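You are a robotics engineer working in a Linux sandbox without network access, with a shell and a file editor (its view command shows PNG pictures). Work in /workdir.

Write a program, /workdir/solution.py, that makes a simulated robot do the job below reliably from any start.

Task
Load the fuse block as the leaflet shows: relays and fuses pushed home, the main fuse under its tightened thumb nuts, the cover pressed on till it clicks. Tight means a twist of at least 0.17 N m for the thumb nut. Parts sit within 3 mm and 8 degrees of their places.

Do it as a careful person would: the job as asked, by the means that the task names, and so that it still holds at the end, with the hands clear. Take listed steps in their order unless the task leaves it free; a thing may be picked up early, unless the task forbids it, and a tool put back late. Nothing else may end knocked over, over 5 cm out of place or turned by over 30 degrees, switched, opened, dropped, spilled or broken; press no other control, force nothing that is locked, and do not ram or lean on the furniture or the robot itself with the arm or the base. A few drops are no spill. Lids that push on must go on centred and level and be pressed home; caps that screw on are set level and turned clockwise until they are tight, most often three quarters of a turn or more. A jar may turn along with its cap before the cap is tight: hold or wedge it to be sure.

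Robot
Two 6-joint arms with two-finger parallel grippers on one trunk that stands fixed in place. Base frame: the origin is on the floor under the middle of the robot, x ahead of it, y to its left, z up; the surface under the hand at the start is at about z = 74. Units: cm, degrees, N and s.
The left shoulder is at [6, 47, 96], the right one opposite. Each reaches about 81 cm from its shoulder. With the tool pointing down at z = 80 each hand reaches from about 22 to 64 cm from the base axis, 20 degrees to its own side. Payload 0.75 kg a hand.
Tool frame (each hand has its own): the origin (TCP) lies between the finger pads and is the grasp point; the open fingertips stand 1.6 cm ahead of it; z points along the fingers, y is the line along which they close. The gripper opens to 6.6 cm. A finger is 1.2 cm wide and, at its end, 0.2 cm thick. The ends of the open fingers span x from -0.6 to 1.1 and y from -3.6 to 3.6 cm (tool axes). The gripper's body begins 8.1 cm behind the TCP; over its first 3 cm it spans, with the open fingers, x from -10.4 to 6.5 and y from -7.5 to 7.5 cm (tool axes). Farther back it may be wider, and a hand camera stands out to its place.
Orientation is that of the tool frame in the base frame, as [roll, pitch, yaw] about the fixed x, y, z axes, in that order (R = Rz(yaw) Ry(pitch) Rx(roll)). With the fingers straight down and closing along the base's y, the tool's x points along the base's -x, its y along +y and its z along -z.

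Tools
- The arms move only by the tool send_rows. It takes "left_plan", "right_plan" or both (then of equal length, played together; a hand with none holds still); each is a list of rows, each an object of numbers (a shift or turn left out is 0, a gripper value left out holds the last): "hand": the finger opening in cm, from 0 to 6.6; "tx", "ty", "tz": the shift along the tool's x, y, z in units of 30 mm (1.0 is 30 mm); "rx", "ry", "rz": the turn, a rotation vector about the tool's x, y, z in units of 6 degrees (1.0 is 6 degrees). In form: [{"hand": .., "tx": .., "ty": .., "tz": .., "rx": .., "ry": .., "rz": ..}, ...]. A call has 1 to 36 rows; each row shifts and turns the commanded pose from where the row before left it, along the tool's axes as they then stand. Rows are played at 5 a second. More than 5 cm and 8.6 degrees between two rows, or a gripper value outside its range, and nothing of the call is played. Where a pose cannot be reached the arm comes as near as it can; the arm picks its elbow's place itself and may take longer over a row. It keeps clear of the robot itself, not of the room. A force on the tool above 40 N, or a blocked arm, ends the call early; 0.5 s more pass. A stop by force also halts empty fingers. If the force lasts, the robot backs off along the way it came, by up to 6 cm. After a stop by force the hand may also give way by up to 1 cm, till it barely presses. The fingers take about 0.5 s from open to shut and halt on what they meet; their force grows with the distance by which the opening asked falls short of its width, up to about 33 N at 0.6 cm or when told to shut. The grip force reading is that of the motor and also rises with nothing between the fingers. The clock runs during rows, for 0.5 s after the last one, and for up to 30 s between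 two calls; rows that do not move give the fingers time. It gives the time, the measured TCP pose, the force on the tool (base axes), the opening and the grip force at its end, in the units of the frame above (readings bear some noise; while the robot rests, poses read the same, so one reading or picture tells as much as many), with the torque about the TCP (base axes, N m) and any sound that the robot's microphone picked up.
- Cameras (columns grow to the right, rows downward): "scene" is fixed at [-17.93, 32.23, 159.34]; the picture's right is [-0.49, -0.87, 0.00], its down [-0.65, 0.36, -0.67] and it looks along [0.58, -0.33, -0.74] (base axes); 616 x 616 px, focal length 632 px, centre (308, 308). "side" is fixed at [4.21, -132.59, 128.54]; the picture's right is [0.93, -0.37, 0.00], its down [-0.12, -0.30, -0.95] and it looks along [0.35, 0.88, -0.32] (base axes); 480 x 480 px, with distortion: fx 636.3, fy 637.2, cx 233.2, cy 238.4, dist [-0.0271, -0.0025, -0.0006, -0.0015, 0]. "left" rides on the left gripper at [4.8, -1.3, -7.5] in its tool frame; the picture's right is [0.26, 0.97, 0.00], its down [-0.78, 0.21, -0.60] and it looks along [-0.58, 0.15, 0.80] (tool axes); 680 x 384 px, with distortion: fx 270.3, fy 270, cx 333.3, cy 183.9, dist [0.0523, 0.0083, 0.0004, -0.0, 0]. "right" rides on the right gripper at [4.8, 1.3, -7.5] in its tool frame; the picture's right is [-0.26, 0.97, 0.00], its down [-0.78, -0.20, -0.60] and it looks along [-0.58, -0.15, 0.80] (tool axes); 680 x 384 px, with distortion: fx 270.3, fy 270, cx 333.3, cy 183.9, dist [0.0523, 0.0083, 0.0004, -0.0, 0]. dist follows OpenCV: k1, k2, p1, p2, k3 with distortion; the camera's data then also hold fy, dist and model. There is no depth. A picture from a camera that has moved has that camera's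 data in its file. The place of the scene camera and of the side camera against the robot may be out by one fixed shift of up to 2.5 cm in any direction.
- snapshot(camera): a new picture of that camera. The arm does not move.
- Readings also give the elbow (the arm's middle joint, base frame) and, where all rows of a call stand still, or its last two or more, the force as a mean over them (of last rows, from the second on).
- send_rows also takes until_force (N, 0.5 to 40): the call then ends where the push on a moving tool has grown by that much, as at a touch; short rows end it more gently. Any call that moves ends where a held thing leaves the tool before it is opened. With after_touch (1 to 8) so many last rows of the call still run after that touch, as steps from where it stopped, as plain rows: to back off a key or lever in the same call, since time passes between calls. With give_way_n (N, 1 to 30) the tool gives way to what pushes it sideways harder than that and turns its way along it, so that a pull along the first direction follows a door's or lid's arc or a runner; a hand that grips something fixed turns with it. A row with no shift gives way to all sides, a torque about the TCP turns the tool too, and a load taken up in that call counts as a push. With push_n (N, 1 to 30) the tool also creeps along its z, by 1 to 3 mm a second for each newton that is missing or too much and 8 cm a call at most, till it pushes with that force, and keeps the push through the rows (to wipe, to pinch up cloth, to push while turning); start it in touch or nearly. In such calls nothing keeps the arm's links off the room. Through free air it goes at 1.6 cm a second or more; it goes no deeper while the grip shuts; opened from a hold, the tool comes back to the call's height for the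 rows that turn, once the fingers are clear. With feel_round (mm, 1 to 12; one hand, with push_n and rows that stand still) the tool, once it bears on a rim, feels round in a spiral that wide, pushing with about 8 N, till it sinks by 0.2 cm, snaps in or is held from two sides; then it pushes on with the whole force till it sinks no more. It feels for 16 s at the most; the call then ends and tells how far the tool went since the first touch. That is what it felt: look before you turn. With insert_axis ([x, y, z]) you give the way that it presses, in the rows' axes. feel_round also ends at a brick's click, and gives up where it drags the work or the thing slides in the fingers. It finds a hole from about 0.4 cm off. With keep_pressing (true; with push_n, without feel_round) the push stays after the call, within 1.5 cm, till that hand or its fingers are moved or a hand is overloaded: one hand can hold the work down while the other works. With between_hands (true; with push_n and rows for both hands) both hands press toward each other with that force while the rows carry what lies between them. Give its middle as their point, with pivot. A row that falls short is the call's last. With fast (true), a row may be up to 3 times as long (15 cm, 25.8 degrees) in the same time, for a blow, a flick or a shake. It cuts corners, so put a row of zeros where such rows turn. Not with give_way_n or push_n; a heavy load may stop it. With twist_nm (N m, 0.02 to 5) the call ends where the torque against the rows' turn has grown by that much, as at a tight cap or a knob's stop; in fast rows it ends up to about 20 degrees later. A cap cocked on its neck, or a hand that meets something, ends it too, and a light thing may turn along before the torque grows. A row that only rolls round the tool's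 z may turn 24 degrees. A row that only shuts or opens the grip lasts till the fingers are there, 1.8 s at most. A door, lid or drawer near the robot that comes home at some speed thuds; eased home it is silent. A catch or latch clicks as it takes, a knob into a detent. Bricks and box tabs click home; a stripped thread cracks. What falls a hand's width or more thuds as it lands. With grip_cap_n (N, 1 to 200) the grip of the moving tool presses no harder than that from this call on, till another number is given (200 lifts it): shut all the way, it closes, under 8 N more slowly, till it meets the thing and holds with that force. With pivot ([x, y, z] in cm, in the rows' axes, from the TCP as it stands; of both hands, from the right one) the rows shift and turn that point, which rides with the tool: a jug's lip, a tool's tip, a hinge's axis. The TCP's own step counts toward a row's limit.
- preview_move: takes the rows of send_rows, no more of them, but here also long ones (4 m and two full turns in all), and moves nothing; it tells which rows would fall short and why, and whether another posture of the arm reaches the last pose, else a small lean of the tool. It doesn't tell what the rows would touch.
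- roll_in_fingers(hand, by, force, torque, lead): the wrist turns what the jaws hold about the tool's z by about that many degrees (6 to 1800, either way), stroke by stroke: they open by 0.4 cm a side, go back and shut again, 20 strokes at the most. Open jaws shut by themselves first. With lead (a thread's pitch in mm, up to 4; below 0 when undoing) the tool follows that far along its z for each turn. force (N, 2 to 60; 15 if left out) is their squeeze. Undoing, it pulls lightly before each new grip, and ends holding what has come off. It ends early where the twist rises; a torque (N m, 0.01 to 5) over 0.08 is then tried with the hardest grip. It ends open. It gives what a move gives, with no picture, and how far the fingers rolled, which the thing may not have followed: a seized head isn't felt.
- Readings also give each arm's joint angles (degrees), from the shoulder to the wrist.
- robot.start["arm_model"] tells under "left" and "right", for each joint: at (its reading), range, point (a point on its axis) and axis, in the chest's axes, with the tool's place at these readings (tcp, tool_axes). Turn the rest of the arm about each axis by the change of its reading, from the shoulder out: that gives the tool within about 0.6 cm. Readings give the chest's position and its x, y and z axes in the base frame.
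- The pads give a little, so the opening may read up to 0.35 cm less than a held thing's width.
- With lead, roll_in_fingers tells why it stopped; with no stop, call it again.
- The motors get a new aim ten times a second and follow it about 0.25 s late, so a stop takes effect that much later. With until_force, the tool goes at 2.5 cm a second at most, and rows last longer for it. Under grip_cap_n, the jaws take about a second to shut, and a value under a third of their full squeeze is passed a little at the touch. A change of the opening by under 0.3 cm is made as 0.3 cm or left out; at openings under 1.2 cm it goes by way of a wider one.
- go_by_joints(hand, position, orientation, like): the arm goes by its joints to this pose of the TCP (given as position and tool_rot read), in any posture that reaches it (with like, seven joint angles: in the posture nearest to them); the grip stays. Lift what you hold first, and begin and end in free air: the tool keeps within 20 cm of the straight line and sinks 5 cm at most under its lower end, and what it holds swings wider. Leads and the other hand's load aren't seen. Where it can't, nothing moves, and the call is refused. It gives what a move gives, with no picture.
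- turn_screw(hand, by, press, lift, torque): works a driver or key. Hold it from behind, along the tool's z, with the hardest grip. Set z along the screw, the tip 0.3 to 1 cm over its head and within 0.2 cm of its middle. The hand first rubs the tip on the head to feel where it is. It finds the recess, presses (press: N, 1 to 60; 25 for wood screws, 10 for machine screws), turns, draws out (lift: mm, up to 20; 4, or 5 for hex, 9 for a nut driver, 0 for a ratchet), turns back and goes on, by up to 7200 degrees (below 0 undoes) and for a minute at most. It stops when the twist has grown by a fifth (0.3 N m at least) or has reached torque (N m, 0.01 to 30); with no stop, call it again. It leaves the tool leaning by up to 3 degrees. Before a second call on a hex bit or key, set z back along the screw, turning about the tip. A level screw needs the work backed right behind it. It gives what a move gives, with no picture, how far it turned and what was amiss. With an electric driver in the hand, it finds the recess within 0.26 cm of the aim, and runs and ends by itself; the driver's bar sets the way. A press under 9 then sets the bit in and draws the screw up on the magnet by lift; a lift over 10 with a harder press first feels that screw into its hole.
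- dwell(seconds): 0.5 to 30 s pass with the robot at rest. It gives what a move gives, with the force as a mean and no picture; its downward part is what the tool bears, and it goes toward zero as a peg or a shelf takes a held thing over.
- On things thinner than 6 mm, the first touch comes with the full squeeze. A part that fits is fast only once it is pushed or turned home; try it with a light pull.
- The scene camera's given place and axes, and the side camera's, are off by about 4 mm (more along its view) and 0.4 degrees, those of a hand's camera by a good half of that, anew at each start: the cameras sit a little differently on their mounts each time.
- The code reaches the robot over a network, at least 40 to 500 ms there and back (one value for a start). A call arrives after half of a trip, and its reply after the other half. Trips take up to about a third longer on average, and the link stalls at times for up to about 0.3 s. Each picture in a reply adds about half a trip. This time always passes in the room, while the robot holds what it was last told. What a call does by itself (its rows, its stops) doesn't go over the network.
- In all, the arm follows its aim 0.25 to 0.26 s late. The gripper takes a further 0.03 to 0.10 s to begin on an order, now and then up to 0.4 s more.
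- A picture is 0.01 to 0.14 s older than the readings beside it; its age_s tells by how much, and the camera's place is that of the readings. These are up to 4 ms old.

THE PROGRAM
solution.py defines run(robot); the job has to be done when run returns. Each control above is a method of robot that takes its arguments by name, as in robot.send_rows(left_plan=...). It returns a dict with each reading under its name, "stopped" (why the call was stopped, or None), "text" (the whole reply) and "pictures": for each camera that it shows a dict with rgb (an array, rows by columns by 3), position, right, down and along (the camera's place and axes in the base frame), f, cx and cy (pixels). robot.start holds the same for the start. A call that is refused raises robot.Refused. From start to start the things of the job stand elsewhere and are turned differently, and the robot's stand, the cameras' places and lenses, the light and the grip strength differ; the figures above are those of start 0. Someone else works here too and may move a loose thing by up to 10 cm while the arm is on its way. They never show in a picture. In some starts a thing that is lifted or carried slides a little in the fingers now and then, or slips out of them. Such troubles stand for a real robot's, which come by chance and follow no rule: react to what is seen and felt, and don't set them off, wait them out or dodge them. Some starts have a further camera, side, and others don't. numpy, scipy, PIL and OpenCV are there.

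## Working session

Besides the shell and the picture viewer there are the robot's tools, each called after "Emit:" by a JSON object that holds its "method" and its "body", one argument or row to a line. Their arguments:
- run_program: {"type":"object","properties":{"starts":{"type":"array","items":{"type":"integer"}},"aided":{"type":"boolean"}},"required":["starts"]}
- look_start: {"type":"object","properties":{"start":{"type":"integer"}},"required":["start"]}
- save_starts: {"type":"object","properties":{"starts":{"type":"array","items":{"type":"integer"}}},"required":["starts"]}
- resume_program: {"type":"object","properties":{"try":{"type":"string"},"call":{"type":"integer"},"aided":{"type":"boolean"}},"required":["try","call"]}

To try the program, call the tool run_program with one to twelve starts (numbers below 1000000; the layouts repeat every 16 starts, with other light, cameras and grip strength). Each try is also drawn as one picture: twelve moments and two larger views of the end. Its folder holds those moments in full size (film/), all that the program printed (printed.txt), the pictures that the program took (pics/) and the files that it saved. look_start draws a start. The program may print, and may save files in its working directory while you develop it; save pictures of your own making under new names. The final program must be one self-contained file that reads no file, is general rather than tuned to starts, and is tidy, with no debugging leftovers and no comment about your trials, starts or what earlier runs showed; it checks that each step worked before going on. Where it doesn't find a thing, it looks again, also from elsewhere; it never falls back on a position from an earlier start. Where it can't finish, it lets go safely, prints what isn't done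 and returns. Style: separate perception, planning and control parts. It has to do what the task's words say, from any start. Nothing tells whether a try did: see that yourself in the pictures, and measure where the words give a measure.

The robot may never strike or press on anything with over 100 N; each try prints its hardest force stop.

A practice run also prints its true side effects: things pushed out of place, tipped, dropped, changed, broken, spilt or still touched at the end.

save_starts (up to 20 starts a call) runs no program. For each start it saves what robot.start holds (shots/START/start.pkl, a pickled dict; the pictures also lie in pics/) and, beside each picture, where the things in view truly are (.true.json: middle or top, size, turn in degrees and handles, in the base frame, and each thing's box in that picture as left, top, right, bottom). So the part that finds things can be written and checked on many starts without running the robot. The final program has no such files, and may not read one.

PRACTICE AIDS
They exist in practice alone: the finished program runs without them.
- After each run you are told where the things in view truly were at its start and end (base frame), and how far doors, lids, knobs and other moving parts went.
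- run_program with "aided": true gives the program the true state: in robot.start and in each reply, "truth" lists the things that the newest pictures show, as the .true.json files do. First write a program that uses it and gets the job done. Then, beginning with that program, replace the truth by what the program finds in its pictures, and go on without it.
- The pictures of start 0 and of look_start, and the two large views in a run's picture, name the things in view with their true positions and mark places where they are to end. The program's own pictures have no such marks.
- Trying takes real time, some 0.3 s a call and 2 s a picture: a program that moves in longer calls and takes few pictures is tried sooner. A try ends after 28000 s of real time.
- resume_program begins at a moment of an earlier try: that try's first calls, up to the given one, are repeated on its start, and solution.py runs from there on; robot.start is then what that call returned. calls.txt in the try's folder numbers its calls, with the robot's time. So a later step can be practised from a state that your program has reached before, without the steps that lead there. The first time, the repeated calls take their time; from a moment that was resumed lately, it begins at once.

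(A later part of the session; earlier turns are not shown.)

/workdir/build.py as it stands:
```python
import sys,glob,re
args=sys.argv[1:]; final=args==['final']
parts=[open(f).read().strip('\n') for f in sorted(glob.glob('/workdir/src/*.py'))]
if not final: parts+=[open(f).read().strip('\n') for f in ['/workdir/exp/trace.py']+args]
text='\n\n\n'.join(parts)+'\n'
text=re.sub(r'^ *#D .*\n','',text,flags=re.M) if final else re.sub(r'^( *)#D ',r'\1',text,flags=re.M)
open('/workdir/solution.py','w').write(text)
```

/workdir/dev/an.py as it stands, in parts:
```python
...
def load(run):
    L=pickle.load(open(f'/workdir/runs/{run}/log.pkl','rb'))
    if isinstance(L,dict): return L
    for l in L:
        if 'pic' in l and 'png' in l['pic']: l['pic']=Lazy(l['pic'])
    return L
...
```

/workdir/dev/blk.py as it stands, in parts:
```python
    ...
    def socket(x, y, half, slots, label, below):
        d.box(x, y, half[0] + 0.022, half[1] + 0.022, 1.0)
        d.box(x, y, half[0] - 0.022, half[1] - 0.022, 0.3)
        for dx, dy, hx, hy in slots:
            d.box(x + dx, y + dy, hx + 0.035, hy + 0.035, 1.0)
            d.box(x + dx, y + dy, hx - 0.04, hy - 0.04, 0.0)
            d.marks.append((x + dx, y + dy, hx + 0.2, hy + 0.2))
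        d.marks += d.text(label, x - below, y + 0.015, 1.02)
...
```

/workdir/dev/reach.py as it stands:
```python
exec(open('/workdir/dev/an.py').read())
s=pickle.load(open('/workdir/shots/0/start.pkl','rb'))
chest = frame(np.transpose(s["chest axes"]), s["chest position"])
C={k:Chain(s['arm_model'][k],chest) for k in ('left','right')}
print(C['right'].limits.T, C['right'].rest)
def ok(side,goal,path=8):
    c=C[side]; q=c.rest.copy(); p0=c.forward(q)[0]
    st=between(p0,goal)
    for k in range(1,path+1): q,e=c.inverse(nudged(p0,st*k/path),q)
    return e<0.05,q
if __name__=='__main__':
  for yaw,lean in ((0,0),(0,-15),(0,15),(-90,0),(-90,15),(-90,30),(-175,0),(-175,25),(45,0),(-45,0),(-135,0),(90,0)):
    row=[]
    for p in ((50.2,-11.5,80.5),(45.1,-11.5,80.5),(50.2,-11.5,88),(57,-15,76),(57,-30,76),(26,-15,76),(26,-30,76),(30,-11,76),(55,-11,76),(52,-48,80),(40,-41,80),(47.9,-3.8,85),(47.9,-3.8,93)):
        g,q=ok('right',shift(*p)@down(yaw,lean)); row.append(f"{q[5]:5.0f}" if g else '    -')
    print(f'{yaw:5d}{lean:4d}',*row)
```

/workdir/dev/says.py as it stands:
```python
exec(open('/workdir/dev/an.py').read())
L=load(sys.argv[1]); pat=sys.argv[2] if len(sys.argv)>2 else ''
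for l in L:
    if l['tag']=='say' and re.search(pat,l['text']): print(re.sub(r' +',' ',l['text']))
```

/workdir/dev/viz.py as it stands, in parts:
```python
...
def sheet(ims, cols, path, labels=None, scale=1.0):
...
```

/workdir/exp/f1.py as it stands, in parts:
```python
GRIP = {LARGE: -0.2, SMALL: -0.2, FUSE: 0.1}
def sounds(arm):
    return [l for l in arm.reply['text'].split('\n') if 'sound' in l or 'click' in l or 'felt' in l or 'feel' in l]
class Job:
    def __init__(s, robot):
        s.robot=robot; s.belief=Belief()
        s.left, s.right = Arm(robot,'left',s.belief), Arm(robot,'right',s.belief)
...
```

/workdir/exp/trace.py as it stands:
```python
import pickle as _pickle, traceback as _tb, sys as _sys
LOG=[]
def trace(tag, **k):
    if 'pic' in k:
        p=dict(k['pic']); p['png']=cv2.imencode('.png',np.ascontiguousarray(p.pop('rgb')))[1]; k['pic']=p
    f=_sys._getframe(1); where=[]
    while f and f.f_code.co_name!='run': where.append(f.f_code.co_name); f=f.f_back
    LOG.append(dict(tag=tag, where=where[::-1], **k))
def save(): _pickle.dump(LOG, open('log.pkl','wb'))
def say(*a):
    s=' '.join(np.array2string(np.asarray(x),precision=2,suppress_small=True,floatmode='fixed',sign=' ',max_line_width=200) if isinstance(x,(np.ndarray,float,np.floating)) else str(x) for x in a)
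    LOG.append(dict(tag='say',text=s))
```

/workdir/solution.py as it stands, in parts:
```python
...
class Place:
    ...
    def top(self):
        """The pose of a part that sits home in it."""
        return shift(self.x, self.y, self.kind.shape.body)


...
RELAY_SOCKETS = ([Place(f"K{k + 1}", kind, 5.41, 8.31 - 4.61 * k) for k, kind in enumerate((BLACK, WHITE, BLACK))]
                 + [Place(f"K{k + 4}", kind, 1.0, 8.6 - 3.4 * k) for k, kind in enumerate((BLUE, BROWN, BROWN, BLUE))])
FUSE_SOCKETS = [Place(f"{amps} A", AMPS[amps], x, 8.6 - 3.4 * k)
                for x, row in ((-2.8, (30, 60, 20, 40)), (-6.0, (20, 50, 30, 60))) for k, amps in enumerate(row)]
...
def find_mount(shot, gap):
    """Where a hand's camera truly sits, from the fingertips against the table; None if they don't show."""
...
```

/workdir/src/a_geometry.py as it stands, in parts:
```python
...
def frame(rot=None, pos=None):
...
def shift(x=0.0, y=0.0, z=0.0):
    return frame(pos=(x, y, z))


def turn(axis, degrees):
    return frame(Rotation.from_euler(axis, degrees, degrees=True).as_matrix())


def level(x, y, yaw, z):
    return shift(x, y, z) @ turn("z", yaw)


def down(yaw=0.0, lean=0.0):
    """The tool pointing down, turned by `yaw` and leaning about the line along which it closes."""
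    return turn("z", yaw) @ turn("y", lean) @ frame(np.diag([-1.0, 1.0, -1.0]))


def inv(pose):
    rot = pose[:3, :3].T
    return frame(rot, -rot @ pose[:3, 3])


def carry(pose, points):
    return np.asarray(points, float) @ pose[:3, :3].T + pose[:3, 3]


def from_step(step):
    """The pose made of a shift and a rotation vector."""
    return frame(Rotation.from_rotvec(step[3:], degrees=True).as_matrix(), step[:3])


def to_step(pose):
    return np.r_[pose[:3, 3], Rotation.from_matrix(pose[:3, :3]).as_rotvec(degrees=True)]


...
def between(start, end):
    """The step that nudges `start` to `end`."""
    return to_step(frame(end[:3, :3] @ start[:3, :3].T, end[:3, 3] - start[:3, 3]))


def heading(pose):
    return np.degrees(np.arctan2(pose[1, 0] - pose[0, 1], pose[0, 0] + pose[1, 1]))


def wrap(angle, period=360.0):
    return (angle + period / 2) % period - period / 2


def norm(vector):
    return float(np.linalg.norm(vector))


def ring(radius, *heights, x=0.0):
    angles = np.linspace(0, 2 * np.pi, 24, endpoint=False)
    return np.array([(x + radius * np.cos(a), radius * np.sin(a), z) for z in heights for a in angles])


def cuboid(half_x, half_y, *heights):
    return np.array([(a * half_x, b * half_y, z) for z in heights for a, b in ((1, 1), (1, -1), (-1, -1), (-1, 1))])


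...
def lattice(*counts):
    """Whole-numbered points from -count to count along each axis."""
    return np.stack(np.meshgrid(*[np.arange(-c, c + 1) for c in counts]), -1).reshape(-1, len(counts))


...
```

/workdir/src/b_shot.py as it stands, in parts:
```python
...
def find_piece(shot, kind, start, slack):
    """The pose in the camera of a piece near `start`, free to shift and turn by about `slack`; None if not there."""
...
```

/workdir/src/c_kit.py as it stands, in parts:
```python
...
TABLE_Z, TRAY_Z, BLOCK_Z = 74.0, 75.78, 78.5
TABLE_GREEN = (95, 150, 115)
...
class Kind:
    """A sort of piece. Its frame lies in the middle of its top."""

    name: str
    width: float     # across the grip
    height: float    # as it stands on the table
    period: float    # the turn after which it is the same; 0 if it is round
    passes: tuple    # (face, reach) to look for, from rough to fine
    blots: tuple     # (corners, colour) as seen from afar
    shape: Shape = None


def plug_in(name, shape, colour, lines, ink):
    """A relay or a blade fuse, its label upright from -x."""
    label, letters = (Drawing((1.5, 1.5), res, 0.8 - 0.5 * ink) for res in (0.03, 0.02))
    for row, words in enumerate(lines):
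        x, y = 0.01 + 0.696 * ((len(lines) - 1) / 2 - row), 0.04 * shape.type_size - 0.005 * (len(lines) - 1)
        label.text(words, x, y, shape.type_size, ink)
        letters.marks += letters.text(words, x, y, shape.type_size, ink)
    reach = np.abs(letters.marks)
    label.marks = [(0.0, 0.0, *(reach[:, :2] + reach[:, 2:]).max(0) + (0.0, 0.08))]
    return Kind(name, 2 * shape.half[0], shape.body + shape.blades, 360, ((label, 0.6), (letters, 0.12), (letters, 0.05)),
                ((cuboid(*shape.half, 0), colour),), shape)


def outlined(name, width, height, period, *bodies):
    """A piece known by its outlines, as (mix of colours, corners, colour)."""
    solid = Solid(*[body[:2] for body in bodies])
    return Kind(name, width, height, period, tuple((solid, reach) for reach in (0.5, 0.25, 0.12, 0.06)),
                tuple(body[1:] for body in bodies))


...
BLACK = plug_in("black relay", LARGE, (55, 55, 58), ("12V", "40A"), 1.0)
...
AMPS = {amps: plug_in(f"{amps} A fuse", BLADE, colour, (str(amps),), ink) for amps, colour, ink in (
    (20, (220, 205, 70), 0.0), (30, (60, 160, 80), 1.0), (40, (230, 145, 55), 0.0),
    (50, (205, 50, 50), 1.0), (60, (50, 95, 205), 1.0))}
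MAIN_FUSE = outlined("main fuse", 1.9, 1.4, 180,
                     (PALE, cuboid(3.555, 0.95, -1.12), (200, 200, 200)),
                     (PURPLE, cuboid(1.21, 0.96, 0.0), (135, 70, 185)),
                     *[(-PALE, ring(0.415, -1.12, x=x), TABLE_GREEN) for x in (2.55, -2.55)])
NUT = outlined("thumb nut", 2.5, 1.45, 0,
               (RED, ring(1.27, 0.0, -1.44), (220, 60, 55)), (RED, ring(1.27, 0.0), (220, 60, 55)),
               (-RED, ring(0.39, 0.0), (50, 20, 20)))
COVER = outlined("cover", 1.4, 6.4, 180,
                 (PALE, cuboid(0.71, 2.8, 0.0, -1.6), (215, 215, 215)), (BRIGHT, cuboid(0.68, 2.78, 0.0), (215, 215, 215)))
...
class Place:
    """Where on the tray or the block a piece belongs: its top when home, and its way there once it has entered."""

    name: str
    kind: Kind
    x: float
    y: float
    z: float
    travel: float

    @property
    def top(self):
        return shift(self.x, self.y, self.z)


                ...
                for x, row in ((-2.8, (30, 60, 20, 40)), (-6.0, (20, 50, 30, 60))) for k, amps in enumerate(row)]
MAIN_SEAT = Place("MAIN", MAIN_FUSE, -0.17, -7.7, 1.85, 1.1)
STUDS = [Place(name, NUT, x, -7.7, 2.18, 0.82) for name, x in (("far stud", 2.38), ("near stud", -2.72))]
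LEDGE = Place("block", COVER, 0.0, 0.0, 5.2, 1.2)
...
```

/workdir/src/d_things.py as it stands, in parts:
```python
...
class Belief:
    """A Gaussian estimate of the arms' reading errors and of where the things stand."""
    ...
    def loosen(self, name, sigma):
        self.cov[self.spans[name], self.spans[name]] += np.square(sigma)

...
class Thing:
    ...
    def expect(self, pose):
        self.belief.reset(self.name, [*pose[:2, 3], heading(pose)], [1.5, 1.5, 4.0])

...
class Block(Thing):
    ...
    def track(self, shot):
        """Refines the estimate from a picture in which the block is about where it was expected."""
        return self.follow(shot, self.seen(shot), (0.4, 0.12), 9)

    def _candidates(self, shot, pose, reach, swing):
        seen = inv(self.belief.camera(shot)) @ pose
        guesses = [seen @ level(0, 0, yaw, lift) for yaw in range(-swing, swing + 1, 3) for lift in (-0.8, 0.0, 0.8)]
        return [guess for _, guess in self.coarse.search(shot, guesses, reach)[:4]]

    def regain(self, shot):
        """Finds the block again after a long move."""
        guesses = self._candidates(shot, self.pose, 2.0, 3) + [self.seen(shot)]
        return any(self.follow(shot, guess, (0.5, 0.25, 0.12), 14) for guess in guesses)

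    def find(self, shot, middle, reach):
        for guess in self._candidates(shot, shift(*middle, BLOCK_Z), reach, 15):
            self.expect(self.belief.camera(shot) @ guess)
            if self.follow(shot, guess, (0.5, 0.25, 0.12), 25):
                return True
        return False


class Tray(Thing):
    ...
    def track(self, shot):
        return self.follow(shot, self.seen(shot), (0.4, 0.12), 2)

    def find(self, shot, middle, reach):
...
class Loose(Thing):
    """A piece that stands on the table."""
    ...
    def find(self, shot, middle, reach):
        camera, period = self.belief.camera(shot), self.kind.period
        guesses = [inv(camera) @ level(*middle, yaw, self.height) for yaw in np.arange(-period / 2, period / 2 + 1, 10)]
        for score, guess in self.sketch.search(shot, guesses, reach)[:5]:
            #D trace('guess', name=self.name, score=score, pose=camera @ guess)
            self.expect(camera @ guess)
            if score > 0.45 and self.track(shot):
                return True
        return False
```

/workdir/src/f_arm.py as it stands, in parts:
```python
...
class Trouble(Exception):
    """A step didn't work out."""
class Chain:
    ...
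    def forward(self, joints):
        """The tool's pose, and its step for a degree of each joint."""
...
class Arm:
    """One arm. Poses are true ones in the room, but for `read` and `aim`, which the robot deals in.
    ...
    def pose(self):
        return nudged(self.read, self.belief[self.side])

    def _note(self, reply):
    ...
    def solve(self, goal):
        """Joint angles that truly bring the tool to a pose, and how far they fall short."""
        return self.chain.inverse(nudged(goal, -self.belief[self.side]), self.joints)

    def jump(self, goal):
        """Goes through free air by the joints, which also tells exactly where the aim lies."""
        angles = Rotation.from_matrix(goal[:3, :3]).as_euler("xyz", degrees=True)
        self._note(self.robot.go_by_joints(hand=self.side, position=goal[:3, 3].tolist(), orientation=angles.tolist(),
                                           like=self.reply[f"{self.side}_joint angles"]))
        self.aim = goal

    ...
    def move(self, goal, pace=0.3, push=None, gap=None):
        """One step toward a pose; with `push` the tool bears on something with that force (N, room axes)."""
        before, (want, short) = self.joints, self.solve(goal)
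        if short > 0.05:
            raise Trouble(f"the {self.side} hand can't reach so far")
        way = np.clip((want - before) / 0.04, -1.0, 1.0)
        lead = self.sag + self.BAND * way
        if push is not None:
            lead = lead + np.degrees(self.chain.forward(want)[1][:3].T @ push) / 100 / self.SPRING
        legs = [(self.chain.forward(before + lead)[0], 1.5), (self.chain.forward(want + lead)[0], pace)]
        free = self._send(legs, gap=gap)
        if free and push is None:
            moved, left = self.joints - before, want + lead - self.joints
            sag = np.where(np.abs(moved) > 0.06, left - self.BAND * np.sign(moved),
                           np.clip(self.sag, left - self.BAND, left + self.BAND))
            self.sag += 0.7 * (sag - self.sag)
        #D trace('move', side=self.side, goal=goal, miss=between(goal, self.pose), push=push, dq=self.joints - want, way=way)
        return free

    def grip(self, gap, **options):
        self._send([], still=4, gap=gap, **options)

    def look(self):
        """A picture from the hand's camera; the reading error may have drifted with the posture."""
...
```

View /tmp/a.png

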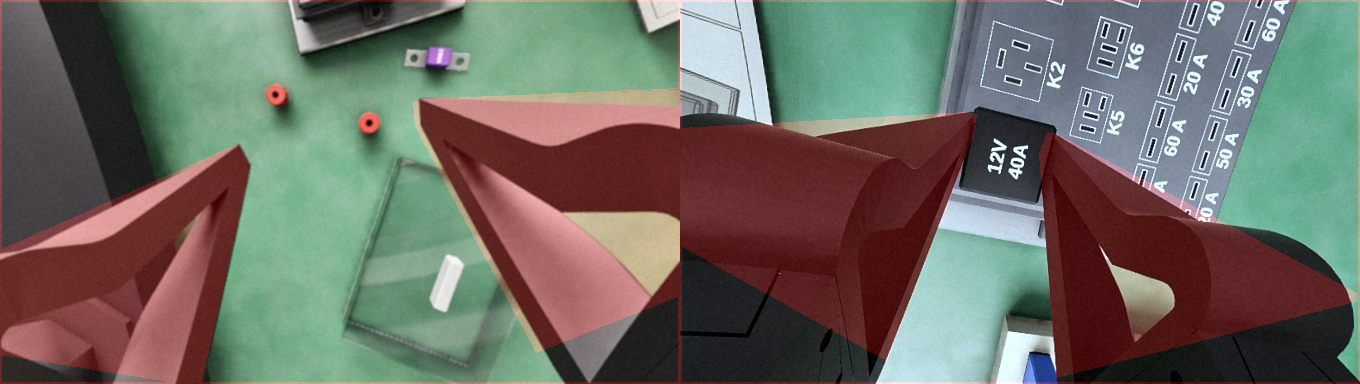

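```bash
cd /workdir && cat > dev/t2.py <<'EOF'
__name__='x'
exec(open('/workdir/dev/reach.py').read())
B=shift(47.9,-3.8,78.5)
for so in RELAY_SOCKETS+[FUSE_SOCKETS[3],FUSE_SOCKETS[7]]:
    row=[]
    for lean in (25,30,34,38,42):
        r=[]
        for h in (0,3,7):
            g,q=ok('left',shift(z=h)@B@so.top@shift(0,.4,-.2)@down(90,lean)); r.append(f'{q[1]:3.0f}' if g else '  -')
        row.append(''.join(r))
    print(so.name,' |'.join(row))
for so in (RELAY_SOCKETS[1],RELAY_SOCKETS[2],RELAY_SOCKETS[6]):
    print('right',so.name,[[round(ok('right',shift(z=h)@B@so.top@shift(0,-.4,-.2)@down(-90,lean))[1][1]) for h in (0,3,7)] for lean in (25,30,34)])
for p in ((50.3,-11.5),(45.2,-11.5)):
    print(p,[[round(ok('right',shift(*p,81.1+h)@down(0,lean))[1][1]) for h in (0,1.5,3,5,7)] for lean in (0,-5,-10)])
EOF
python3 dev/t2.py
```

```text
[[-175.00 -104.00    2.00 -175.00 -105.00 -175.00]
 [ 175.00   70.00  178.00  175.00  126.00  175.00]] [ 60.38  14.68  67.70   0.00  98.58  60.12]
K1  60 58 56 | 58 55 53 | 57 54 51 | 56 53 50 | 55 52 49
K2   -  -  - | 68 67 69 | 65 63 61 | 63 61 58 | 62 59 56
K3   -  -  - |  -  -  - |  -  -  - |  -  -  - |  -  -  -
K4  50 47 44 | 49 46 43 | 48 45 42 | 48 45 41 | 48 44 41
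K5  55 53 50 | 53 51 48 | 52 49 46 | 52 49 45 | 51 48 45
K6  62 60 59 | 59 57 55 | 58 55 52 | 56 54 51 | 56 53 49
K7   -  -  - | 69 68  - | 65 63 62 | 63 61 58 | 62 59 56
40 A  62 59 58 | 59 56 54 | 57 54 51 | 56 53 50 | 55 52 48
60 A  55 53 50 | 53 50 47 | 52 49 46 | 51 48 44 | 50 47 43
right K2 [[70, 70, 70], [68, 66, 66], [65, 62, 61]]
right K3 [[59, 57, 55], [57, 55, 52], [56, 54, 51]]
right K7 [[49, 46, 43], [48, 45, 42], [47, 44, 41]]
(50.3, -11.5) [[54, 53, 52, 51, 50], [51, 49, 48, 47, 46], [48, 46, 45, 44, 43]]
(45.2, -11.5) [[45, 44, 42, 41, 40], [42, 41, 40, 38, 37], [40, 39, 38, 36, 35]]
```

```bash
cd /workdir && python3 - <<'EOF'
s=open('src/c_kit.py').read()
s=s.replace('''    """A sort of piece. Its frame lies in the middle of its top."""

    name: str
    width: float     # across the grip
''','''    """A sort of piece. Its frame lies in the middle of its top, with x across the grip."""

    name: str
    width: float     # across the grip
    depth: float     # how far the fingers reach down its sides
''')
s=s.replace('''    return Kind(name, 2 * shape.half[0], shape.body + shape.blades, 360, ((label, 0.6), (letters, 0.12), (letters, 0.05)),
                ((cuboid(*shape.half, 0), colour),), shape)''','''    return Kind(name, 2 * shape.half[0], shape.body - 0.9, shape.body + shape.blades, 360,
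                ((label, 0.6), (letters, 0.12), (letters, 0.05)), ((cuboid(*shape.half, 0), colour),), shape)''')
s=s.replace('def outlined(name, width, height,','def outlined(name, width, depth, height,').replace('return Kind(name, width, height, period,','return Kind(name, width, depth, height, period,')
s=s.replace('''outlined("main fuse", 1.9, 1.4, 180,
                     (PALE, cuboid(3.555, 0.95, -1.12), (200, 200, 200)),
                     (PURPLE, cuboid(1.21, 0.96, 0.0), (135, 70, 185)),
                     *[(-PALE, ring(0.415, -1.12, x=x), TABLE_GREEN) for x in (2.55, -2.55)])''','''outlined("main fuse", 1.9, 1.15, 1.4, 180,
                     (PALE, cuboid(0.95, 3.555, -1.12), (200, 200, 200)),
                     (PURPLE, cuboid(0.96, 1.21, 0.0), (135, 70, 185)),
                     *[(-PALE, ring(0.415, -1.12) + (0, y, 0), TABLE_GREEN) for y in (2.55, -2.55)])''')
s=s.replace('"thumb nut", 2.5, 1.45','"thumb nut", 2.5, 1.2, 1.45').replace('"cover", 1.4, 6.4','"cover", 1.4, 1.35, 6.4')
s=s.replace('''    travel: float

    @property
    def top(self):
        return shift(self.x, self.y, self.z)''','''    travel: float
    yaw: float = 0.0

    @property
    def top(self):
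        return level(self.x, self.y, self.yaw, self.z)''')
s=s.replace('-0.17, -7.7, 1.85, 1.1)','-0.17, -7.7, 1.85, 1.1, 90.0)').replace('2.18, 0.82) for','2.18, 0.82, 90.0) for')
open('src/c_kit.py','w').write(s)
s=open('src/a_geometry.py').read()
s=s.replace('def ring(radius, *heights, x=0.0):','def ring(radius, *heights):').replace('(x + radius * np.cos(a)','(radius * np.cos(a)')
open('src/a_geometry.py','w').write(s)
s=open('src/d_things.py').read()
s=s.replace('''self._candidates(shot, self.pose, 2.0, 3)''','''self._candidates(shot, self.pose, 3.0, 6)''')
s=s.replace('score > 0.45 and','score > 0.68 and')
open('src/d_things.py','w').write(s)
s=open('src/f_arm.py').read()
s=s.replace('''    def jump(self''','''    def reaches(self, *goals):
        """Whether the tool gets to these poses with every joint clear of its limits."""
        for goal in goals:
            joints, short = self.solve(goal)
            if short > 0.05 or np.abs(joints[:, None] - self.chain.limits).min() < 4.0:
                return False
        return True

    def jump(self''')
s=s.replace('''    def grip(self''','''    def travel(self, goal, gap=None, height=87.0):
        """Goes up to a height that clears the things on the table, across, and down to a pose."""
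        if self.pose[2, 3] < height - 0.5:
            self.move(shift(z=height - self.pose[2, 3]) @ self.pose, 1.5)
        if goal[2, 3] < height - 0.5:
            self.move(shift(z=height - goal[2, 3]) @ goal, 3.0, gap=gap)
        self.move(goal, 3.0 if goal[2, 3] > height - 0.5 else 1.0, gap=gap)

    def settle(self, goal, within, pace=0.3, tries=4):
        """Steps toward a pose till the tool is that near it across."""
        for _ in range(tries):
            self.move(goal, pace)
            if norm(between(self.pose, goal)[:2]) < within:
                return

    def grip(self''')
open('src/f_arm.py','w').write(s)
EOF
cat > src/e_plan.py <<'EOF'
# ======================================================================================
# Planning
# ======================================================================================

SIGN = {"left": 1, "right": -1}


def parked(side):
    return shift(28.0, 42.0 * SIGN[side], 102.0) @ down()


def overlook(side, x, y, z):
    """A tool pose whose camera looks straight down."""
    return shift(x, y, z) @ down(90 * SIGN[side], 30)


def viewpoints(side):
    """Tool poses from which a hand's camera sees its side of the table, strip by strip."""
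    return [overlook(side, x, y * SIGN[side], 96.0) for x, y in
            ((44, 32), (44, 47), (36, 18), (52, 38), (33, 40), (44, 60), (50, 22), (32, 4))]


def grasp_on(kind, side, lean):
    """The tool's pose in a piece's frame, leaning toward the arm's side, with the pads' middle on its axis."""
    tool = down(90 * SIGN[side], lean)
    middle = carry(tool, (0.1 if kind is NUT else 0.35, 0.0, 1.6 - kind.depth / 2))
    return shift(0.0, -middle[1], -kind.depth - carry(tool, FINGER[1:3])[:, 2].min()) @ tool


def hovering(tool, height):
    """A pose above a grasp, drawn back so that the camera keeps the piece in view."""
    steep = np.degrees(np.arcsin(tool[2, 0]))
    return shift(z=height) @ tool @ shift(x=max(0.0, height - 2.5) * max(0.0, 15.0 - steep) / 60.0)


def plan_grasp(arm, kind, top, goal, leans):
    """A turn of the piece's frame that leaves it looking the same, and a grasp that reaches both `top` and `goal`."""
    spins = [0.0, -30.0, 30.0, -60.0, 60.0] if kind is NUT else np.arange(0.0, 360.0, kind.period)
    for lean in leans:
        grasp = grasp_on(kind, arm.side, lean)
        if arm.reaches(goal @ grasp, hovering(goal @ grasp, 6.0)):
            for spin in sorted(spins, key=lambda spin: abs(wrap(heading(top) + spin - heading(goal)))):
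                tool = top @ turn("z", spin) @ grasp
                if arm.reaches(tool, hovering(tool, 9.0)):
                    return turn("z", spin), grasp
    return None


def next_offset(missed, spread):
    """Where to try a part next that has stood on its socket at the `missed` offsets."""
    grid = lattice(8, 8) * spread / 2.5

    def near(points, width):
        return np.exp(-0.5 * (np.linalg.norm(grid[:, None] - points, axis=2) / width) ** 2)

    chance = near(np.zeros((1, 2)), spread)[:, 0] * (1 - 0.85 * near(np.reshape(missed, (-1, 2)), 0.06)).prod(1)
    return grid[(near(grid, 0.06) @ chance).argmax()]
EOF
cat > src/g_job.py <<'EOF'
class Hand:
    """An arm with the piece that it holds; `held` is the pose of the piece's top in the tool's frame."""

    def __init__(self, arm):
        self.arm, self.kind, self.held = arm, None, None

    @property
    def top(self):
        return self.arm.pose @ self.held

    def tool_for(self, top):
        return top @ inv(self.held)

    def check(self, shot, slack=(0.05, 0.1, 0.1, 0.3, 0.3, 1.0)):
        """Measures the piece in the fingers anew."""
        slack = np.multiply(slack, (1, 1, 1, 1, 1, 1 if self.kind.period else 0.01))
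        seen = find_piece(shot, self.kind, inv(self.arm.mount) @ self.held, slack)
        if seen is not None:
            self.held = self.arm.mount @ seen
        return seen is not None


class Job:
    """The steps of the leaflet."""

    def __init__(self, robot):
        self.belief = Belief()
        self.left, self.right = (Hand(Arm(robot, side, self.belief)) for side in ("left", "right"))
        self.block, self.tray = Block(self.belief), Tray(self.belief)

    def get_ready(self):
        """Finds where each camera sits on its hand, and the block."""
        for arm in (self.right.arm, self.left.arm):
            arm.jump(parked(arm.side))
        for arm in (self.right.arm, self.left.arm):
            for x, y in ((32, 8), (32, 20), (45, 45), (32, 35)):
                arm.travel(overlook(arm.side, x, y * SIGN[arm.side], 88.0))
                mount = find_mount(arm.look(), arm.gap)
                if mount is not None:
                    arm.mount = mount
                    break
            #D say('mount', arm.side, arm.mount[:3, 3], x, y)
            if arm is self.right.arm:
                arm.travel(parked(arm.side))
        self.seek(arm, self.block, [overlook("left", x, y, 92.0) for x, y in ((46, 3), (44, 10), (40, -3))])

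    def seek(self, arm, thing, views=None):
        for view in views or viewpoints(arm.side):
            if arm.reaches(view):
                arm.travel(view, gap=arm.OPEN)
                if thing.find(arm.look(), view[:2, 3] - (0, 5 * SIGN[arm.side]), 22.0):
                    #D say('found', thing.name, self.belief[thing.name], 'from', view[:3, 3])
                    return
        raise Trouble(f"the {thing.name} is nowhere to be seen")

    def close_in(self, arm, thing, spot, kind, goal, leans):
        """Brings the open fingers round a piece; gives its pose on the thing and the grasp, or None if it is gone."""
        plan = plan_grasp(arm, kind, thing.pose @ spot, goal, leans)
        if plan is None:
            raise Trouble(f"the {kind.name} is out of reach")
        spot, grasp = spot @ plan[0], plan[1]
        before = thing.pose
        arm.travel(hovering(before @ spot @ grasp, 9.0), gap=kind.width + 1.6)
        if not thing.find(arm.look(), before[:2, 3], 3.0):
            return None
        spot = turn("z", kind.period and kind.period * round((heading(before) - heading(thing.pose)) / kind.period)
                    if kind.period else heading(before) - heading(thing.pose)) @ spot
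        for height, pace in ((5.0, 0.8), (2.4, 0.5), (0.0, 0.3)):
            arm.settle(hovering(thing.pose @ spot @ grasp, height), 0.5 if height > 3 else 0.25, pace, tries=2)
            if not thing.track(arm.look()):
                return None
        return spot, grasp

    def take(self, hand, thing, spot, kind, goal, leans):
        """Picks up the piece at `spot` on a thing, with a grasp that also reaches the goal."""
        arm = hand.arm
        for _ in range(5):
            found = thing.name in self.belief.spans and self.close_in(arm, thing, spot, kind, goal, leans)
            if found:
                break
            #D say('lost', thing.name)
            self.seek(arm, thing)
        else:
            raise Trouble(f"the {kind.name} can't be reached")
        spot, grasp = found
        arm.grip(0.0)
        self.belief.loosen(thing.name, (0.05, 0.05, 0.2))
        thing.track(arm.look())
        off = to_step(grasp @ inv(arm.pose) @ thing.pose @ spot)
        #D say('take', kind.name, 'gap', arm.gap, 'off', off, 'lean', np.degrees(np.arcsin(grasp[2, 0])))
        hand.kind, hand.held = kind, inv(grasp) @ from_step(off * (0, 1, 1, 1, 0, 0))
        arm.move(shift(z=2.5) @ arm.pose, 0.4)
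        arm.move(shift(z=4.0) @ arm.pose, 1.5)
        if abs(arm.gap - kind.width) > 0.35 or not hand.check(arm.look(), (0.1, 0.15, 0.15, 0.4, 0.5, 1.5)):
            raise Trouble(f"the {kind.name} isn't in the hand")

    def offset(self, hand, place):
        """Looks, and tells how the held piece's foot lies to where it belongs."""
        shot = hand.arm.look()
        tracked = self.block.track(shot) or self.block.regain(shot)
        seen = hand.check(shot)
        foot = shift(z=-place.kind.height)
        off = to_step(inv(self.block.pose @ place.top @ foot) @ hand.top @ foot)
        #D say('  ', _sys._getframe(1).f_code.co_name, int(tracked), int(seen), off, 'F', hand.arm.force[2], 'stop' * bool(hand.arm.reply['stopped']), sounds(hand.arm))
        return off

    def over(self, hand, place, height, offset=(0.0, 0.0)):
        """The tool pose that holds the piece at a height over its home."""
        return hand.tool_for(self.block.pose @ place.top @ shift(*offset, height))

    def enter(self, hand, place):
        """Sets the held piece into its place, trying round about till it sinks in."""
        arm, lip, missed = hand.arm, place.travel, []
        arm.travel(hovering(self.over(hand, place, 0.0), lip + 4.5), height=82.5 + place.kind.height + 1.0)
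        self.block.regain(arm.look())
        arm.move(self.over(hand, place, lip + 1.8), 0.5)
        self.offset(hand, place)
        for _ in range(12):
            offset = next_offset(missed, 0.08)
            for height, within in ((lip + 0.7, 0.3), (lip + 0.25, 0.06)):
                arm.settle(self.over(hand, place, height, offset), within, 0.25)
                self.offset(hand, place)
            arm.settle(self.over(hand, place, lip + 0.15, offset), 0.04, 0.1)
            arm.move(self.over(hand, place, lip - 0.25, offset), 0.1, push=0.0)
            arm.move(self.over(hand, place, lip - 0.5, offset), 0.1, push=4.0)
            off = self.offset(hand, place)
            if off[2] < lip - 0.25:
                return
            missed.append(off[:2])
            arm.move(shift(z=0.5) @ arm.pose, 0.3, push=0.0)
        raise Trouble(f"the {place.kind.name} doesn't go into {place.name}")

    def press(self, hand, place, forces=(10.0, 17.0, 23.0, 28.0, 32.0, 35.0)):
        """Pushes ever harder till the piece is home, and once more."""
        home = False
        for force in forces:
            hand.arm.move(self.over(hand, place, -0.05), 0.2, push=force)
            was, home = home, self.offset(hand, place)[2] < 0.18
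            if was and home:
                break
        hand.arm.move(hand.arm.pose, push=0.0)
        return home

    def let_go(self, hand):
        arm = hand.arm
        arm.grip(hand.kind.width + 1.0)
        hand.kind = hand.held = None
        arm.move(shift(z=2.5) @ arm.pose, 0.4)
        arm.move(shift(z=2.5) @ arm.pose, 1.0)

    def inspect(self, arm, place):
        """How a piece lies to where it belongs, or None if it isn't there."""
        shot = arm.look()
        self.block.track(shot)
        expected = self.block.seen(shot) @ place.top
        seen = find_piece(shot, place.kind, expected, np.array([0.3, 0.3, 0.6, 1.0, 1.0, 3.0]))
        #D say('  inspect', place.name, None if seen is None else to_step(inv(expected) @ seen))
        return None if seen is None else to_step(inv(expected) @ seen)

    def set_down(self, hand, top):
        """Stands the held piece on the table."""
        arm = hand.arm
        arm.travel(hovering(hand.tool_for(top), 3.0))
        self.block.regain(arm.look())
        arm.settle(hand.tool_for(shift(z=0.6) @ top), 0.2)
        for _ in range(8):
            height = hand.top[2, 3]
            arm.move(hand.tool_for(shift(z=height - top[2, 3] - 0.3) @ top), 0.1, push=1.0)
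            #D say('  down', hand.top[2, 3] - top[2, 3], arm.force[2])
            if hand.top[2, 3] > height - 0.08 and height < top[2, 3] + 0.4:
                break
        loose = Loose(self.belief, hand.kind)
        loose.expect(hand.top)
        self.let_go(hand)
        return loose

    def plug(self, socket):
        """Moves a part from the tray into its socket; by way of the table if the left hand can't reach that."""
        kind, hand, leans = socket.kind, self.left, (30.0, 35.0, 40.0)
        hole = next(hole for hole in self.tray.filled if hole.kind is kind)
        seat, stop = self.block.pose @ socket.top, level(32.0, 0.0, 0.0, TABLE_Z + kind.height)
        direct = plan_grasp(hand.arm, kind, stop, seat, leans) is not None
        #D say('PLUG', socket.name, direct)
        self.take(hand, self.tray, hole.top, kind, seat if direct else stop, leans)
        self.tray.filled.remove(hole)
        if not direct:
            loose = self.set_down(hand, stop)
            hand.arm.travel(parked("left"))
            hand = self.right
            hand.arm.travel(overlook("right", 42.0, -10.0, 92.0))
            self.block.regain(hand.arm.look())
            self.take(hand, loose, np.eye(4), kind, seat, leans)
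        self.enter(hand, socket)
        self.press(hand, socket)
        self.let_go(hand)
        self.inspect(hand.arm, socket)
        self.block.filled.append(socket)
        if not direct:
            hand.arm.travel(parked("right"))
EOF
python3 - <<'EOF'
s=open('/workdir/src/f_arm.py').read()
s=s.replace('''with `push` the tool bears on something with that force (N, room axes)."""''','''with `push` the tool bears down on something with that force (N)."""''')
s=s.replace("np.degrees(self.chain.forward(want)[1][:3].T @ push) / 100 / self.SPRING","np.degrees(self.chain.forward(want)[1][2] * -push) / 100 / self.SPRING")
open('/workdir/src/f_arm.py','w').write(s)
s=open('/workdir/exp/trace.py').read()
s+='''
def sounds(arm):
    return ' '.join(l[:150] for l in arm.reply['text'].split('\\n') if 'sound' in l or 'click' in l or 'heard' in l)
'''
open('/workdir/exp/trace.py','w').write(s)
EOF
cat > exp/g1.py <<'EOF'
def extra(arm): return ' | '.join(l for l in arm.reply['text'].split('\n') if not l.startswith(('left_','chest','right_elbow','right_joint','right_pos','right_tool')))
def go(robot):
    j=Job(robot); j.get_ready()
    j.plug(RELAY_SOCKETS[2])
    j.left.arm.travel(parked('left'))
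    h=j.right; arm=h.arm
    seat=j.block.pose@MAIN_SEAT.top
    j.take(h,Loose(j.belief,MAIN_FUSE),np.eye(4),MAIN_FUSE,seat,(0.,-10.,-20.))
    j.enter(h,MAIN_SEAT)
    for f in (1.,3.,5.): arm.move(j.over(h,MAIN_SEAT,-0.1),0.2,push=f); j.offset(h,MAIN_SEAT)
    arm.move(arm.pose,push=0.); j.let_go(h); j.inspect(arm,MAIN_SEAT)
    for stud in STUDS:
        nut=Loose(j.belief,NUT); j.seek(arm,nut)
        j.take(h,nut,np.eye(4),NUT,j.block.pose@stud.top,(0.,))
        j.enter(h,stud)
        for f in (3.,6.,3.): arm.move(j.over(h,stud,0.),0.2,push=f); j.offset(h,stud)
        for k in range(3):
            arm._note(robot.roll_in_fingers(hand='right',by=360,force=15,torque=0.22,lead=1.25)); say('ROLL',extra(arm)); arm.aim=arm.read
            j.offset(h,stud)
            if arm.reply['stopped']: break
        j.let_go(h); j.inspect(arm,stud)
def run(robot):
    try: go(robot)
    finally: save()
EOF
python3 build.py exp/g1.py && python3 - <<'EOF'
import pickle,numpy as np
exec(open('/workdir/solution.py').read())
np.set_printoptions(precision=2,suppress=True)
class R: start=pickle.load(open('/workdir/shots/0/start.pkl','rb'))
j=Job(R); B=shift(47.9,-3.8,78.5)
for k,lean in ((BLACK,30),(AMPS[20],30),(NUT,0),(MAIN_FUSE,-10),(COVER,20)): print(k.name,grasp_on(k,'right',lean)[:3,3])
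for so in RELAY_SOCKETS:
    p=plan_grasp(j.left.arm,so.kind,shift(32,0,77.6),B@so.top,(30.,35.,40.)); print(so.name,p and np.degrees(np.arcsin(p[1][2,0])).round())
for pl,top in ((MAIN_SEAT,level(53.6,-22.5,70,75.4)),(MAIN_SEAT,level(33,-11,-63,75.4)),(STUDS[0],level(55.3,-27,0,75.4)),(STUDS[0],level(53,-21,0,75.4)),(STUDS[1],level(30,-21,0,75.4))):
    p=plan_grasp(j.right.arm,pl.kind,top,B@pl.top,(0.,-10.,-20.)); print(pl.name,p and (heading(p[0]),np.degrees(np.arcsin(p[1][2,0])).round()))
print([j.right.arm.reaches(v) for v in viewpoints('right')],[j.left.arm.reaches(v) for v in viewpoints('left')])
print(j.right.arm.solve(shift(50.2,-11.5,88)@down()))
print(next_offset([],.08),next_offset([(0,0)],.08),next_offset([(0.1,0)],.08),next_offset([(0,0),(.09,0)],.08))
EOF
```

```text
black relay [ 0.   -0.7  -0.21]
20 A fuse [ 0.   -0.78  0.09]
thumb nut [ 0.  -0.1  0.4]
main fuse [ 0.   -0.17  0.59]
cover [ 0.   -0.65  0.15]
K1 30.0
K2 35.0
K3 None
K4 30.0
K5 30.0
K6 30.0
K7 35.0
MAIN (np.float64(0.0), np.float64(0.0))
MAIN (np.float64(180.0), np.float64(0.0))
far stud (np.float64(59.99999999999999), np.float64(0.0))
far stud (np.float64(59.99999999999999), np.float64(0.0))
near stud (np.float64(59.99999999999999), np.float64(0.0))
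[True, True, True, True, True, True, True, True] [True, True, True, True, True, True, True, True]
(array([38.75, 50.02, 45.22,  0.02, 84.8 , 38.7 ]), 3.7569070621355415e-05)
[0. 0.] [0. 0.] [-0.03  0.  ] [-0.06  0.  ]
```

```bash
cd /workdir && python3 - <<'EOF'
s=open('src/e_plan.py').read()
s=s.replace('''    spins = [0.0, -30.0, 30.0, -60.0, 60.0] if kind is NUT else np.arange(0.0, 360.0, kind.period)
''','''    apart = heading(goal) - heading(top)
    spins = np.arange(0.0, 360.0, kind.period) if kind.period else apart + np.arange(-90.0, 91.0, 30.0)
''').replace("abs(wrap(heading(top) + spin - heading(goal)))","abs(wrap(spin - apart))")
open('src/e_plan.py','w').write(s)
s=open('src/g_job.py').read()
a=s.index("        plan = plan_grasp(arm, kind, thing.pose @ spot, goal, leans)"); b=s.index("        for height, pace in ((5.0")
s=s[:a]+'''        def planned():
            plan = plan_grasp(arm, kind, thing.pose @ spot, goal, leans)
            if plan is None:
                raise Trouble(f"the {kind.name} is out of reach")
            return spot @ plan[0], plan[1]

        arm.travel(hovering(thing.pose @ np.matmul(*planned()), 9.0), gap=kind.width + 1.6)
        if not thing.find(arm.look(), thing.pose[:2, 3], 3.0):
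            return None
        spot, grasp = planned()
'''+s[b:]
open('src/g_job.py','w').write(s)
EOF
python3 build.py exp/g1.py && python3 -m pyflakes solution.py 2>/dev/null | head; python3 -c "import solution"
```

```text
(no output)
```

Emit:
{"method": "run_program", "body": {
  "starts": [0]
}}

```text
start 0: the program crashed; ended at 724 s after 445 calls; force stops 0; side effects: wj nut2 on the floor; wj nut1 is still touched; picture: runs/014_start0/film.png
truly, at the start (base frame, cm): main fuse middle [53.6, -22.5, 74.7], turned -109.0 degrees; large relay middle [47.0, 34.6, 76.5], turned 91.0 degrees; large relay middle [47.0, 40.1, 76.5], turned 91.0 degrees; large relay middle [47.1, 29.1, 76.5], turned 91.0 degrees; small relay middle [47.1, 23.6, 76.5], turned 91.0 degrees; small relay middle [41.4, 18.0, 76.5], turned 91.0 degrees; small relay middle [41.3, 23.5, 76.5], turned 91.0 degrees; small relay middle [47.2, 18.1, 76.5], turned 91.0 degrees; maxi fuse middle [36.5, 29.0, 76.2], turned 91.0 degrees; maxi fuse middle [41.2, 34.5, 76.2], turned 91.0 degrees; maxi fuse middle [36.4, 40.0, 76.2], turned 91.0 degrees; maxi fuse middle [36.6, 18.0, 76.2], turned 91.0 degrees; maxi fuse middle [36.4, 34.5, 76.2], turned 91.0 degrees; maxi fuse middle [41.2, 40.0, 76.2], turned 91.0 degrees; maxi fuse middle [36.5, 23.5, 76.2], turned 91.0 degrees; maxi fuse middle [41.3, 29.0, 76.2], turned 91.0 degrees
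truly, at the end (base frame, cm): main fuse middle [47.5, -11.4, 79.8], turned -90.0 degrees; large relay middle [53.1, -4.7, 79.2], turned 89.0 degrees; large relay middle [46.9, 40.1, 76.5], turned 91.0 degrees; large relay middle [47.1, 29.1, 76.5], turned 91.0 degrees; small relay middle [47.1, 23.6, 76.5], turned 91.0 degrees; small relay middle [41.4, 18.0, 76.5], turned 91.0 degrees; small relay middle [41.3, 23.5, 76.5], turned 91.0 degrees; small relay middle [47.2, 18.1, 76.5], turned 91.0 degrees; maxi fuse middle [36.5, 29.0, 76.2], turned 91.0 degrees; maxi fuse middle [41.2, 34.5, 76.2], turned 91.0 degrees; maxi fuse middle [36.3, 40.0, 76.2], turned 91.0 degrees; maxi fuse middle [36.6, 18.0, 76.2], turned 91.0 degrees; maxi fuse middle [36.4, 34.5, 76.2], turned 91.0 degrees; maxi fuse middle [41.1, 40.0, 76.2], turned 91.0 degrees; maxi fuse middle [36.5, 23.5, 76.2], turned 91.0 degrees; maxi fuse middle [41.3, 29.0, 76.2], turned 91.0 degrees
Traceback (most recent call last):
  File "solution.py", line 1190, in run
    try: go(robot)
         ~~^^^^^^^
  File "solution.py", line 1182, in go
    j.enter(h,stud)
    ~~~~~~~^^^^^^^^
  File "solution.py", line 1080, in enter
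    raise Trouble(f"the {place.kind.name} doesn't go into {place.name}")
<run_path>.Trouble: the thumb nut doesn't go into near stud
```

```bash
cd /workdir && python3 dev/says.py 014_start0 | cut -c1-520 | head -90
```

```text
mount right [ 4.88 1.49 -7.69] 32 8
mount left [ 4.93 -1.01 -7.65] 32 8
found block [47.48 -3.97 -3.04] from [ 46.00 3.00 92.00]
PLUG K3 False
lost tray
found tray [40.93 29.29 -3.36] from [ 44.00 32.00 96.00]
take black relay gap 2.70 off [ 0.08 0.05 0.02 -0.03 -0.45 -0.35] lean 30.00
 down 0.34 3.90
 down 0.18 4.30
 down 0.04 7.00
 down 0.04 10.60
take black relay gap 2.70 off [-0.14 0.04 -0.05 -0.39 0.13 -0.04] lean 30.00
 enter 1 1 [-0.05 -0.22 2.91 -0.18 0.07 0.07] F 2.10 
 enter 1 1 [ 0.15 0.16 2.11 0.26 -0.30 -0.08] F 1.50 
 enter 1 1 [-0.03 -0.05 1.29 -0.17 0.18 -0.18] F 1.20 
 enter 1 1 [ 0.06 -0.04 0.71 0.19 0.07 -0.15] F 9.50 
 press 1 1 [ 0.06 -0.03 0.46 0.31 0.43 -0.12] F 20.40 
 press 1 1 [ 0.04 0.02 0.05 0.39 0.33 -0.31] F 26.20 heard: snap
 press 1 1 [ 0.03 0.03 0.04 0.46 0.14 -0.26] F 25.00 
 inspect K3 [ 0.03 -0.01 0.06 -0.02 0.01 -0.20]
lost main fuse
found main fuse [ 53.35 -21.92 69.39] from [ 44.00 -32.00 96.00]
take main fuse gap 1.80 off [ 0.06 -0.11 -0.09 -0.04 -0.47 0.15] lean 0.00
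 enter 1 0 [ 0.08 -0.16 3.01 0.10 -0.12 -0.22] F 3.20 
 enter 1 0 [ 0.03 -0.21 1.96 0.02 0.10 -0.07] F 4.00 
 enter 1 0 [-0.02 -0.03 1.40 -0.15 -0.09 -0.22] F -3.40 
 enter 1 0 [-0.10 0.05 0.01 0.33 0.34 -0.18] F 2.90 
 go 1 0 [-0.03 -0.02 0.03 0.16 0.14 0.02] F -2.40 
 go 1 0 [ 0.03 -0.05 0.06 0.02 -0.05 0.02] F -1.20 
 go 1 0 [-0.08 0.02 -0.16 -0.12 0.22 -0.08] F 5.60 
 inspect MAIN None
found thumb nut [ 43.88 -27.16 0.34] from [ 44.00 -32.00 96.00]
take thumb nut gap 2.29 off [ 0.04 -0.08 0.27 0.51 0.25 -0.05] lean 0.00
 enter 1 1 [-0.03 -0.15 2.61 0.43 0.15 -0.20] F 1.70 
 enter 1 1 [-0.11 -0.12 1.48 -0.28 0.25 0.12] F -4.10 
 enter 1 1 [ 0.02 -0.07 1.16 0.21 0.02 0.13] F 0.90 
 enter 1 1 [-0.08 -0.24 0.79 0.19 -0.09 -0.18] F 16.80 
 enter 1 1 [-0.11 0.12 1.08 1.05 0.23 -0.28] F -6.20 
 enter 1 1 [-0.07 -0.01 1.01 0.08 0.26 -0.23] F 0.40 
 enter 1 1 [-0.05 -0.23 0.82 0.34 0.07 -0.01] F 13.10 
 enter 1 1 [ 0.01 0.03 1.55 0.28 -0.12 0.20] F -3.40 
 enter 1 1 [-0.01 0.01 0.93 0.12 0.16 -0.28] F 2.10 
 enter 1 1 [-0.07 -0.36 0.72 -0.22 -0.34 -0.15] F 12.10 
 enter 1 1 [ 0.09 -0.16 1.56 -0.18 -0.32 0.24] F -5.40 
 enter 1 1 [ 0.08 0.06 0.95 0.29 -0.08 0.04] F 0.80 
 enter 1 1 [ 0.06 -0.09 0.63 -0.24 -0.20 0.05] F 10.40 
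 enter 1 1 [ 0.12 -0.18 1.67 -0.19 -0.32 -0.01] F -5.10 
 enter 1 1 [ 0.00 0.09 0.93 0.29 0.18 -0.03] F 1.40 
 enter 1 1 [ 0.07 -0.15 0.94 -0.65 -0.19 -0.24] F 13.80 
 enter 1 1 [-0.04 -0.09 1.70 -0.07 -0.02 -0.16] F -5.60 
 enter 1 1 [ 0.13 -0.09 1.33 0.00 -0.10 0.07] F -6.00 
 enter 1 1 [ 0.09 -0.39 0.79 -0.09 -0.31 -0.13] F 13.40 
 enter 1 1 [-0.07 -0.11 1.14 0.32 0.05 -0.14] F -3.50 
 enter 1 1 [-0.05 0.03 0.98 0.51 -0.06 -0.15] F -4.10 
 enter 1 1 [ 0.04 -0.06 0.62 -0.41 -0.29 -0.04] F 12.00 
 enter 1 1 [-0.13 0.03 1.44 0.06 -0.07 -0.15] F -7.80 
 enter 1 1 [-0.11 0.03 0.86 0.19 -0.18 0.04] F 0.40 
 enter 1 1 [ 0.04 -0.10 0.47 0.01 -0.08 0.02] F 8.80 
 go 1 1 [ 0.04 -0.12 0.45 -0.10 0.17 -0.08] F 11.70 
 go 1 1 [ 0.11 -0.24 0.39 -0.12 -0.08 0.01] F 12.30 
 go 1 1 [ 0.10 -0.25 0.36 -0.43 -0.31 0.00] F -0.90 
ROLL clock: 438.1 | right_force: [7.8, 7.0, 1.3] | right_mean force: [8.06, 7.13, 0.73] | right_moment: [-0.17, 0.18, -0.01] | right_finger_gap: 0.0 | right_grasp_force: 2.2 | heard: thud, thud, thud, thud | fingers rolled: 110.0 | strokes: 2 | stopped: the grip shut on nothing
 go 1 0 [ -1.65 2.52 0.19 -3.27 -8.48 -130.80] F 1.30 stop heard: thud, thud, thud, thud
 inspect far stud None
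found thumb nut [ 31.94 -20.85 0.12] from [ 44.00 -32.00 96.00]
take thumb nut gap 2.36 off [ 0.05 0.01 0.01 0.62 0.28 1.45] lean 0.00
 enter 1 1 [ 0.12 0.07 2.42 0.71 0.02 -0.03] F 1.30 
 enter 1 1 [ 0.08 -0.05 1.43 0.01 0.20 -0.19] F 3.40 
 enter 1 1 [-0.05 0.03 1.05 0.05 0.02 -0.17] F -4.70 
 enter 1 1 [-0.06 -0.20 0.86 -0.24 -0.18 -0.13] F 17.00 
 enter 1 1 [-0.17 0.02 1.50 0.55 0.25 0.05] F -5.40 
 enter 1 1 [-0.01 -0.12 1.10 -0.04 -0.13 -0.00] F -4.30 
 enter 1 1 [ 0.46 0.19 0.97 -0.21 -0.37 0.57] F 18.50 
 enter 1 1 [ 0.02 0.09 1.50 0.29 0.18 0.34] F -6.00 
 enter 1 1 [ 0.04 0.03 1.18 -0.00 -0.01 0.01] F -1.80 
 enter 1 1 [-0.02 -0.21 0.90 -0.23 -0.37 0.25] F 18.60 
 enter 1 1 [ 0.09 0.04 1.53 0.18 -0.24 0.25] F 1.10 
 enter 1 1 [ 0.17 -0.24 1.67 -0.31 -0.53 0.00] F -5.00 
 enter 1 1 [ 0.16 -0.13 0.96 -0.52 -0.44 -0.09] F 21.70 
 enter 1 1 [-0.07 0.05 0.98 0.18 0.11 -0.12] F -4.60 
 enter 1 1 [-0.02 0.02 1.02 0.08 -0.07 0.15] F 2.90 
 enter 1 1 [-0.05 -0.19 0.88 0.08 -0.14 -0.00] F 14.80 
 enter 1 1 [-0.03 0.04 1.30 0.09 0.12 0.29] F 1.80 
 enter 1 1 [ 0.03 -0.03 1.21 -0.03 -0.20 0.31] F 3.00 
 enter 1 1 [ 0.06 -0.01 0.98 0.12 0.11 -0.21] F 17.60 
 enter 1 1 [-0.12 0.18 1.56 0.43 0.44 -0.01] F -3.60 
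 enter 1 1 [ 0.00 0.03 1.01 0.17 -0.15 -0.08] F 2.30 
 enter 1 1 [-0.06 -0.24 0.85 -0.02 -0.40 -0.34] F 20.90 
 enter 1 1 [-0.31 0.12 1.23 0.44 0.34 -0.28] F -6.60 
 enter 1 1 [-0.10 -0.27 0.98 0.27 -0.12 -0.12] F 3.50 
```

```bash
cd /workdir && cat > dev/crop.py <<'EOF'
exec(open('/workdir/dev/an.py').read())
# usage: crop.py run cols x0,y0,x1,y1 scale pattern [slice]
L=load(sys.argv[1]); x0,y0,x1,y1=map(int,sys.argv[3].split(',')); ims=[];lab=[]
for i,l in enumerate(L):
    if l['tag']=='look' and (re.fullmatch(sys.argv[5],'/'.join(l['where'][:-1])) or re.fullmatch(sys.argv[5],str(i))):
        ims.append(l['pic']['rgb'][y0:y1,x0:x1]); lab.append(f"{i} {l['where'][-2]}")
if len(sys.argv)>6: k=eval(f"np.r_[{sys.argv[6]}]"); ims=[ims[i] for i in k]; lab=[lab[i] for i in k]
sheet(ims,int(sys.argv[2]),'/tmp/a.png',lab,float(sys.argv[4])); print(len(ims))
EOF
python3 dev/crop.py 014_start0 4 200,0,500,260 1.2 "go/(enter/offset|offset|inspect)" 6:10,11:15,33:41
```

```text
16
```

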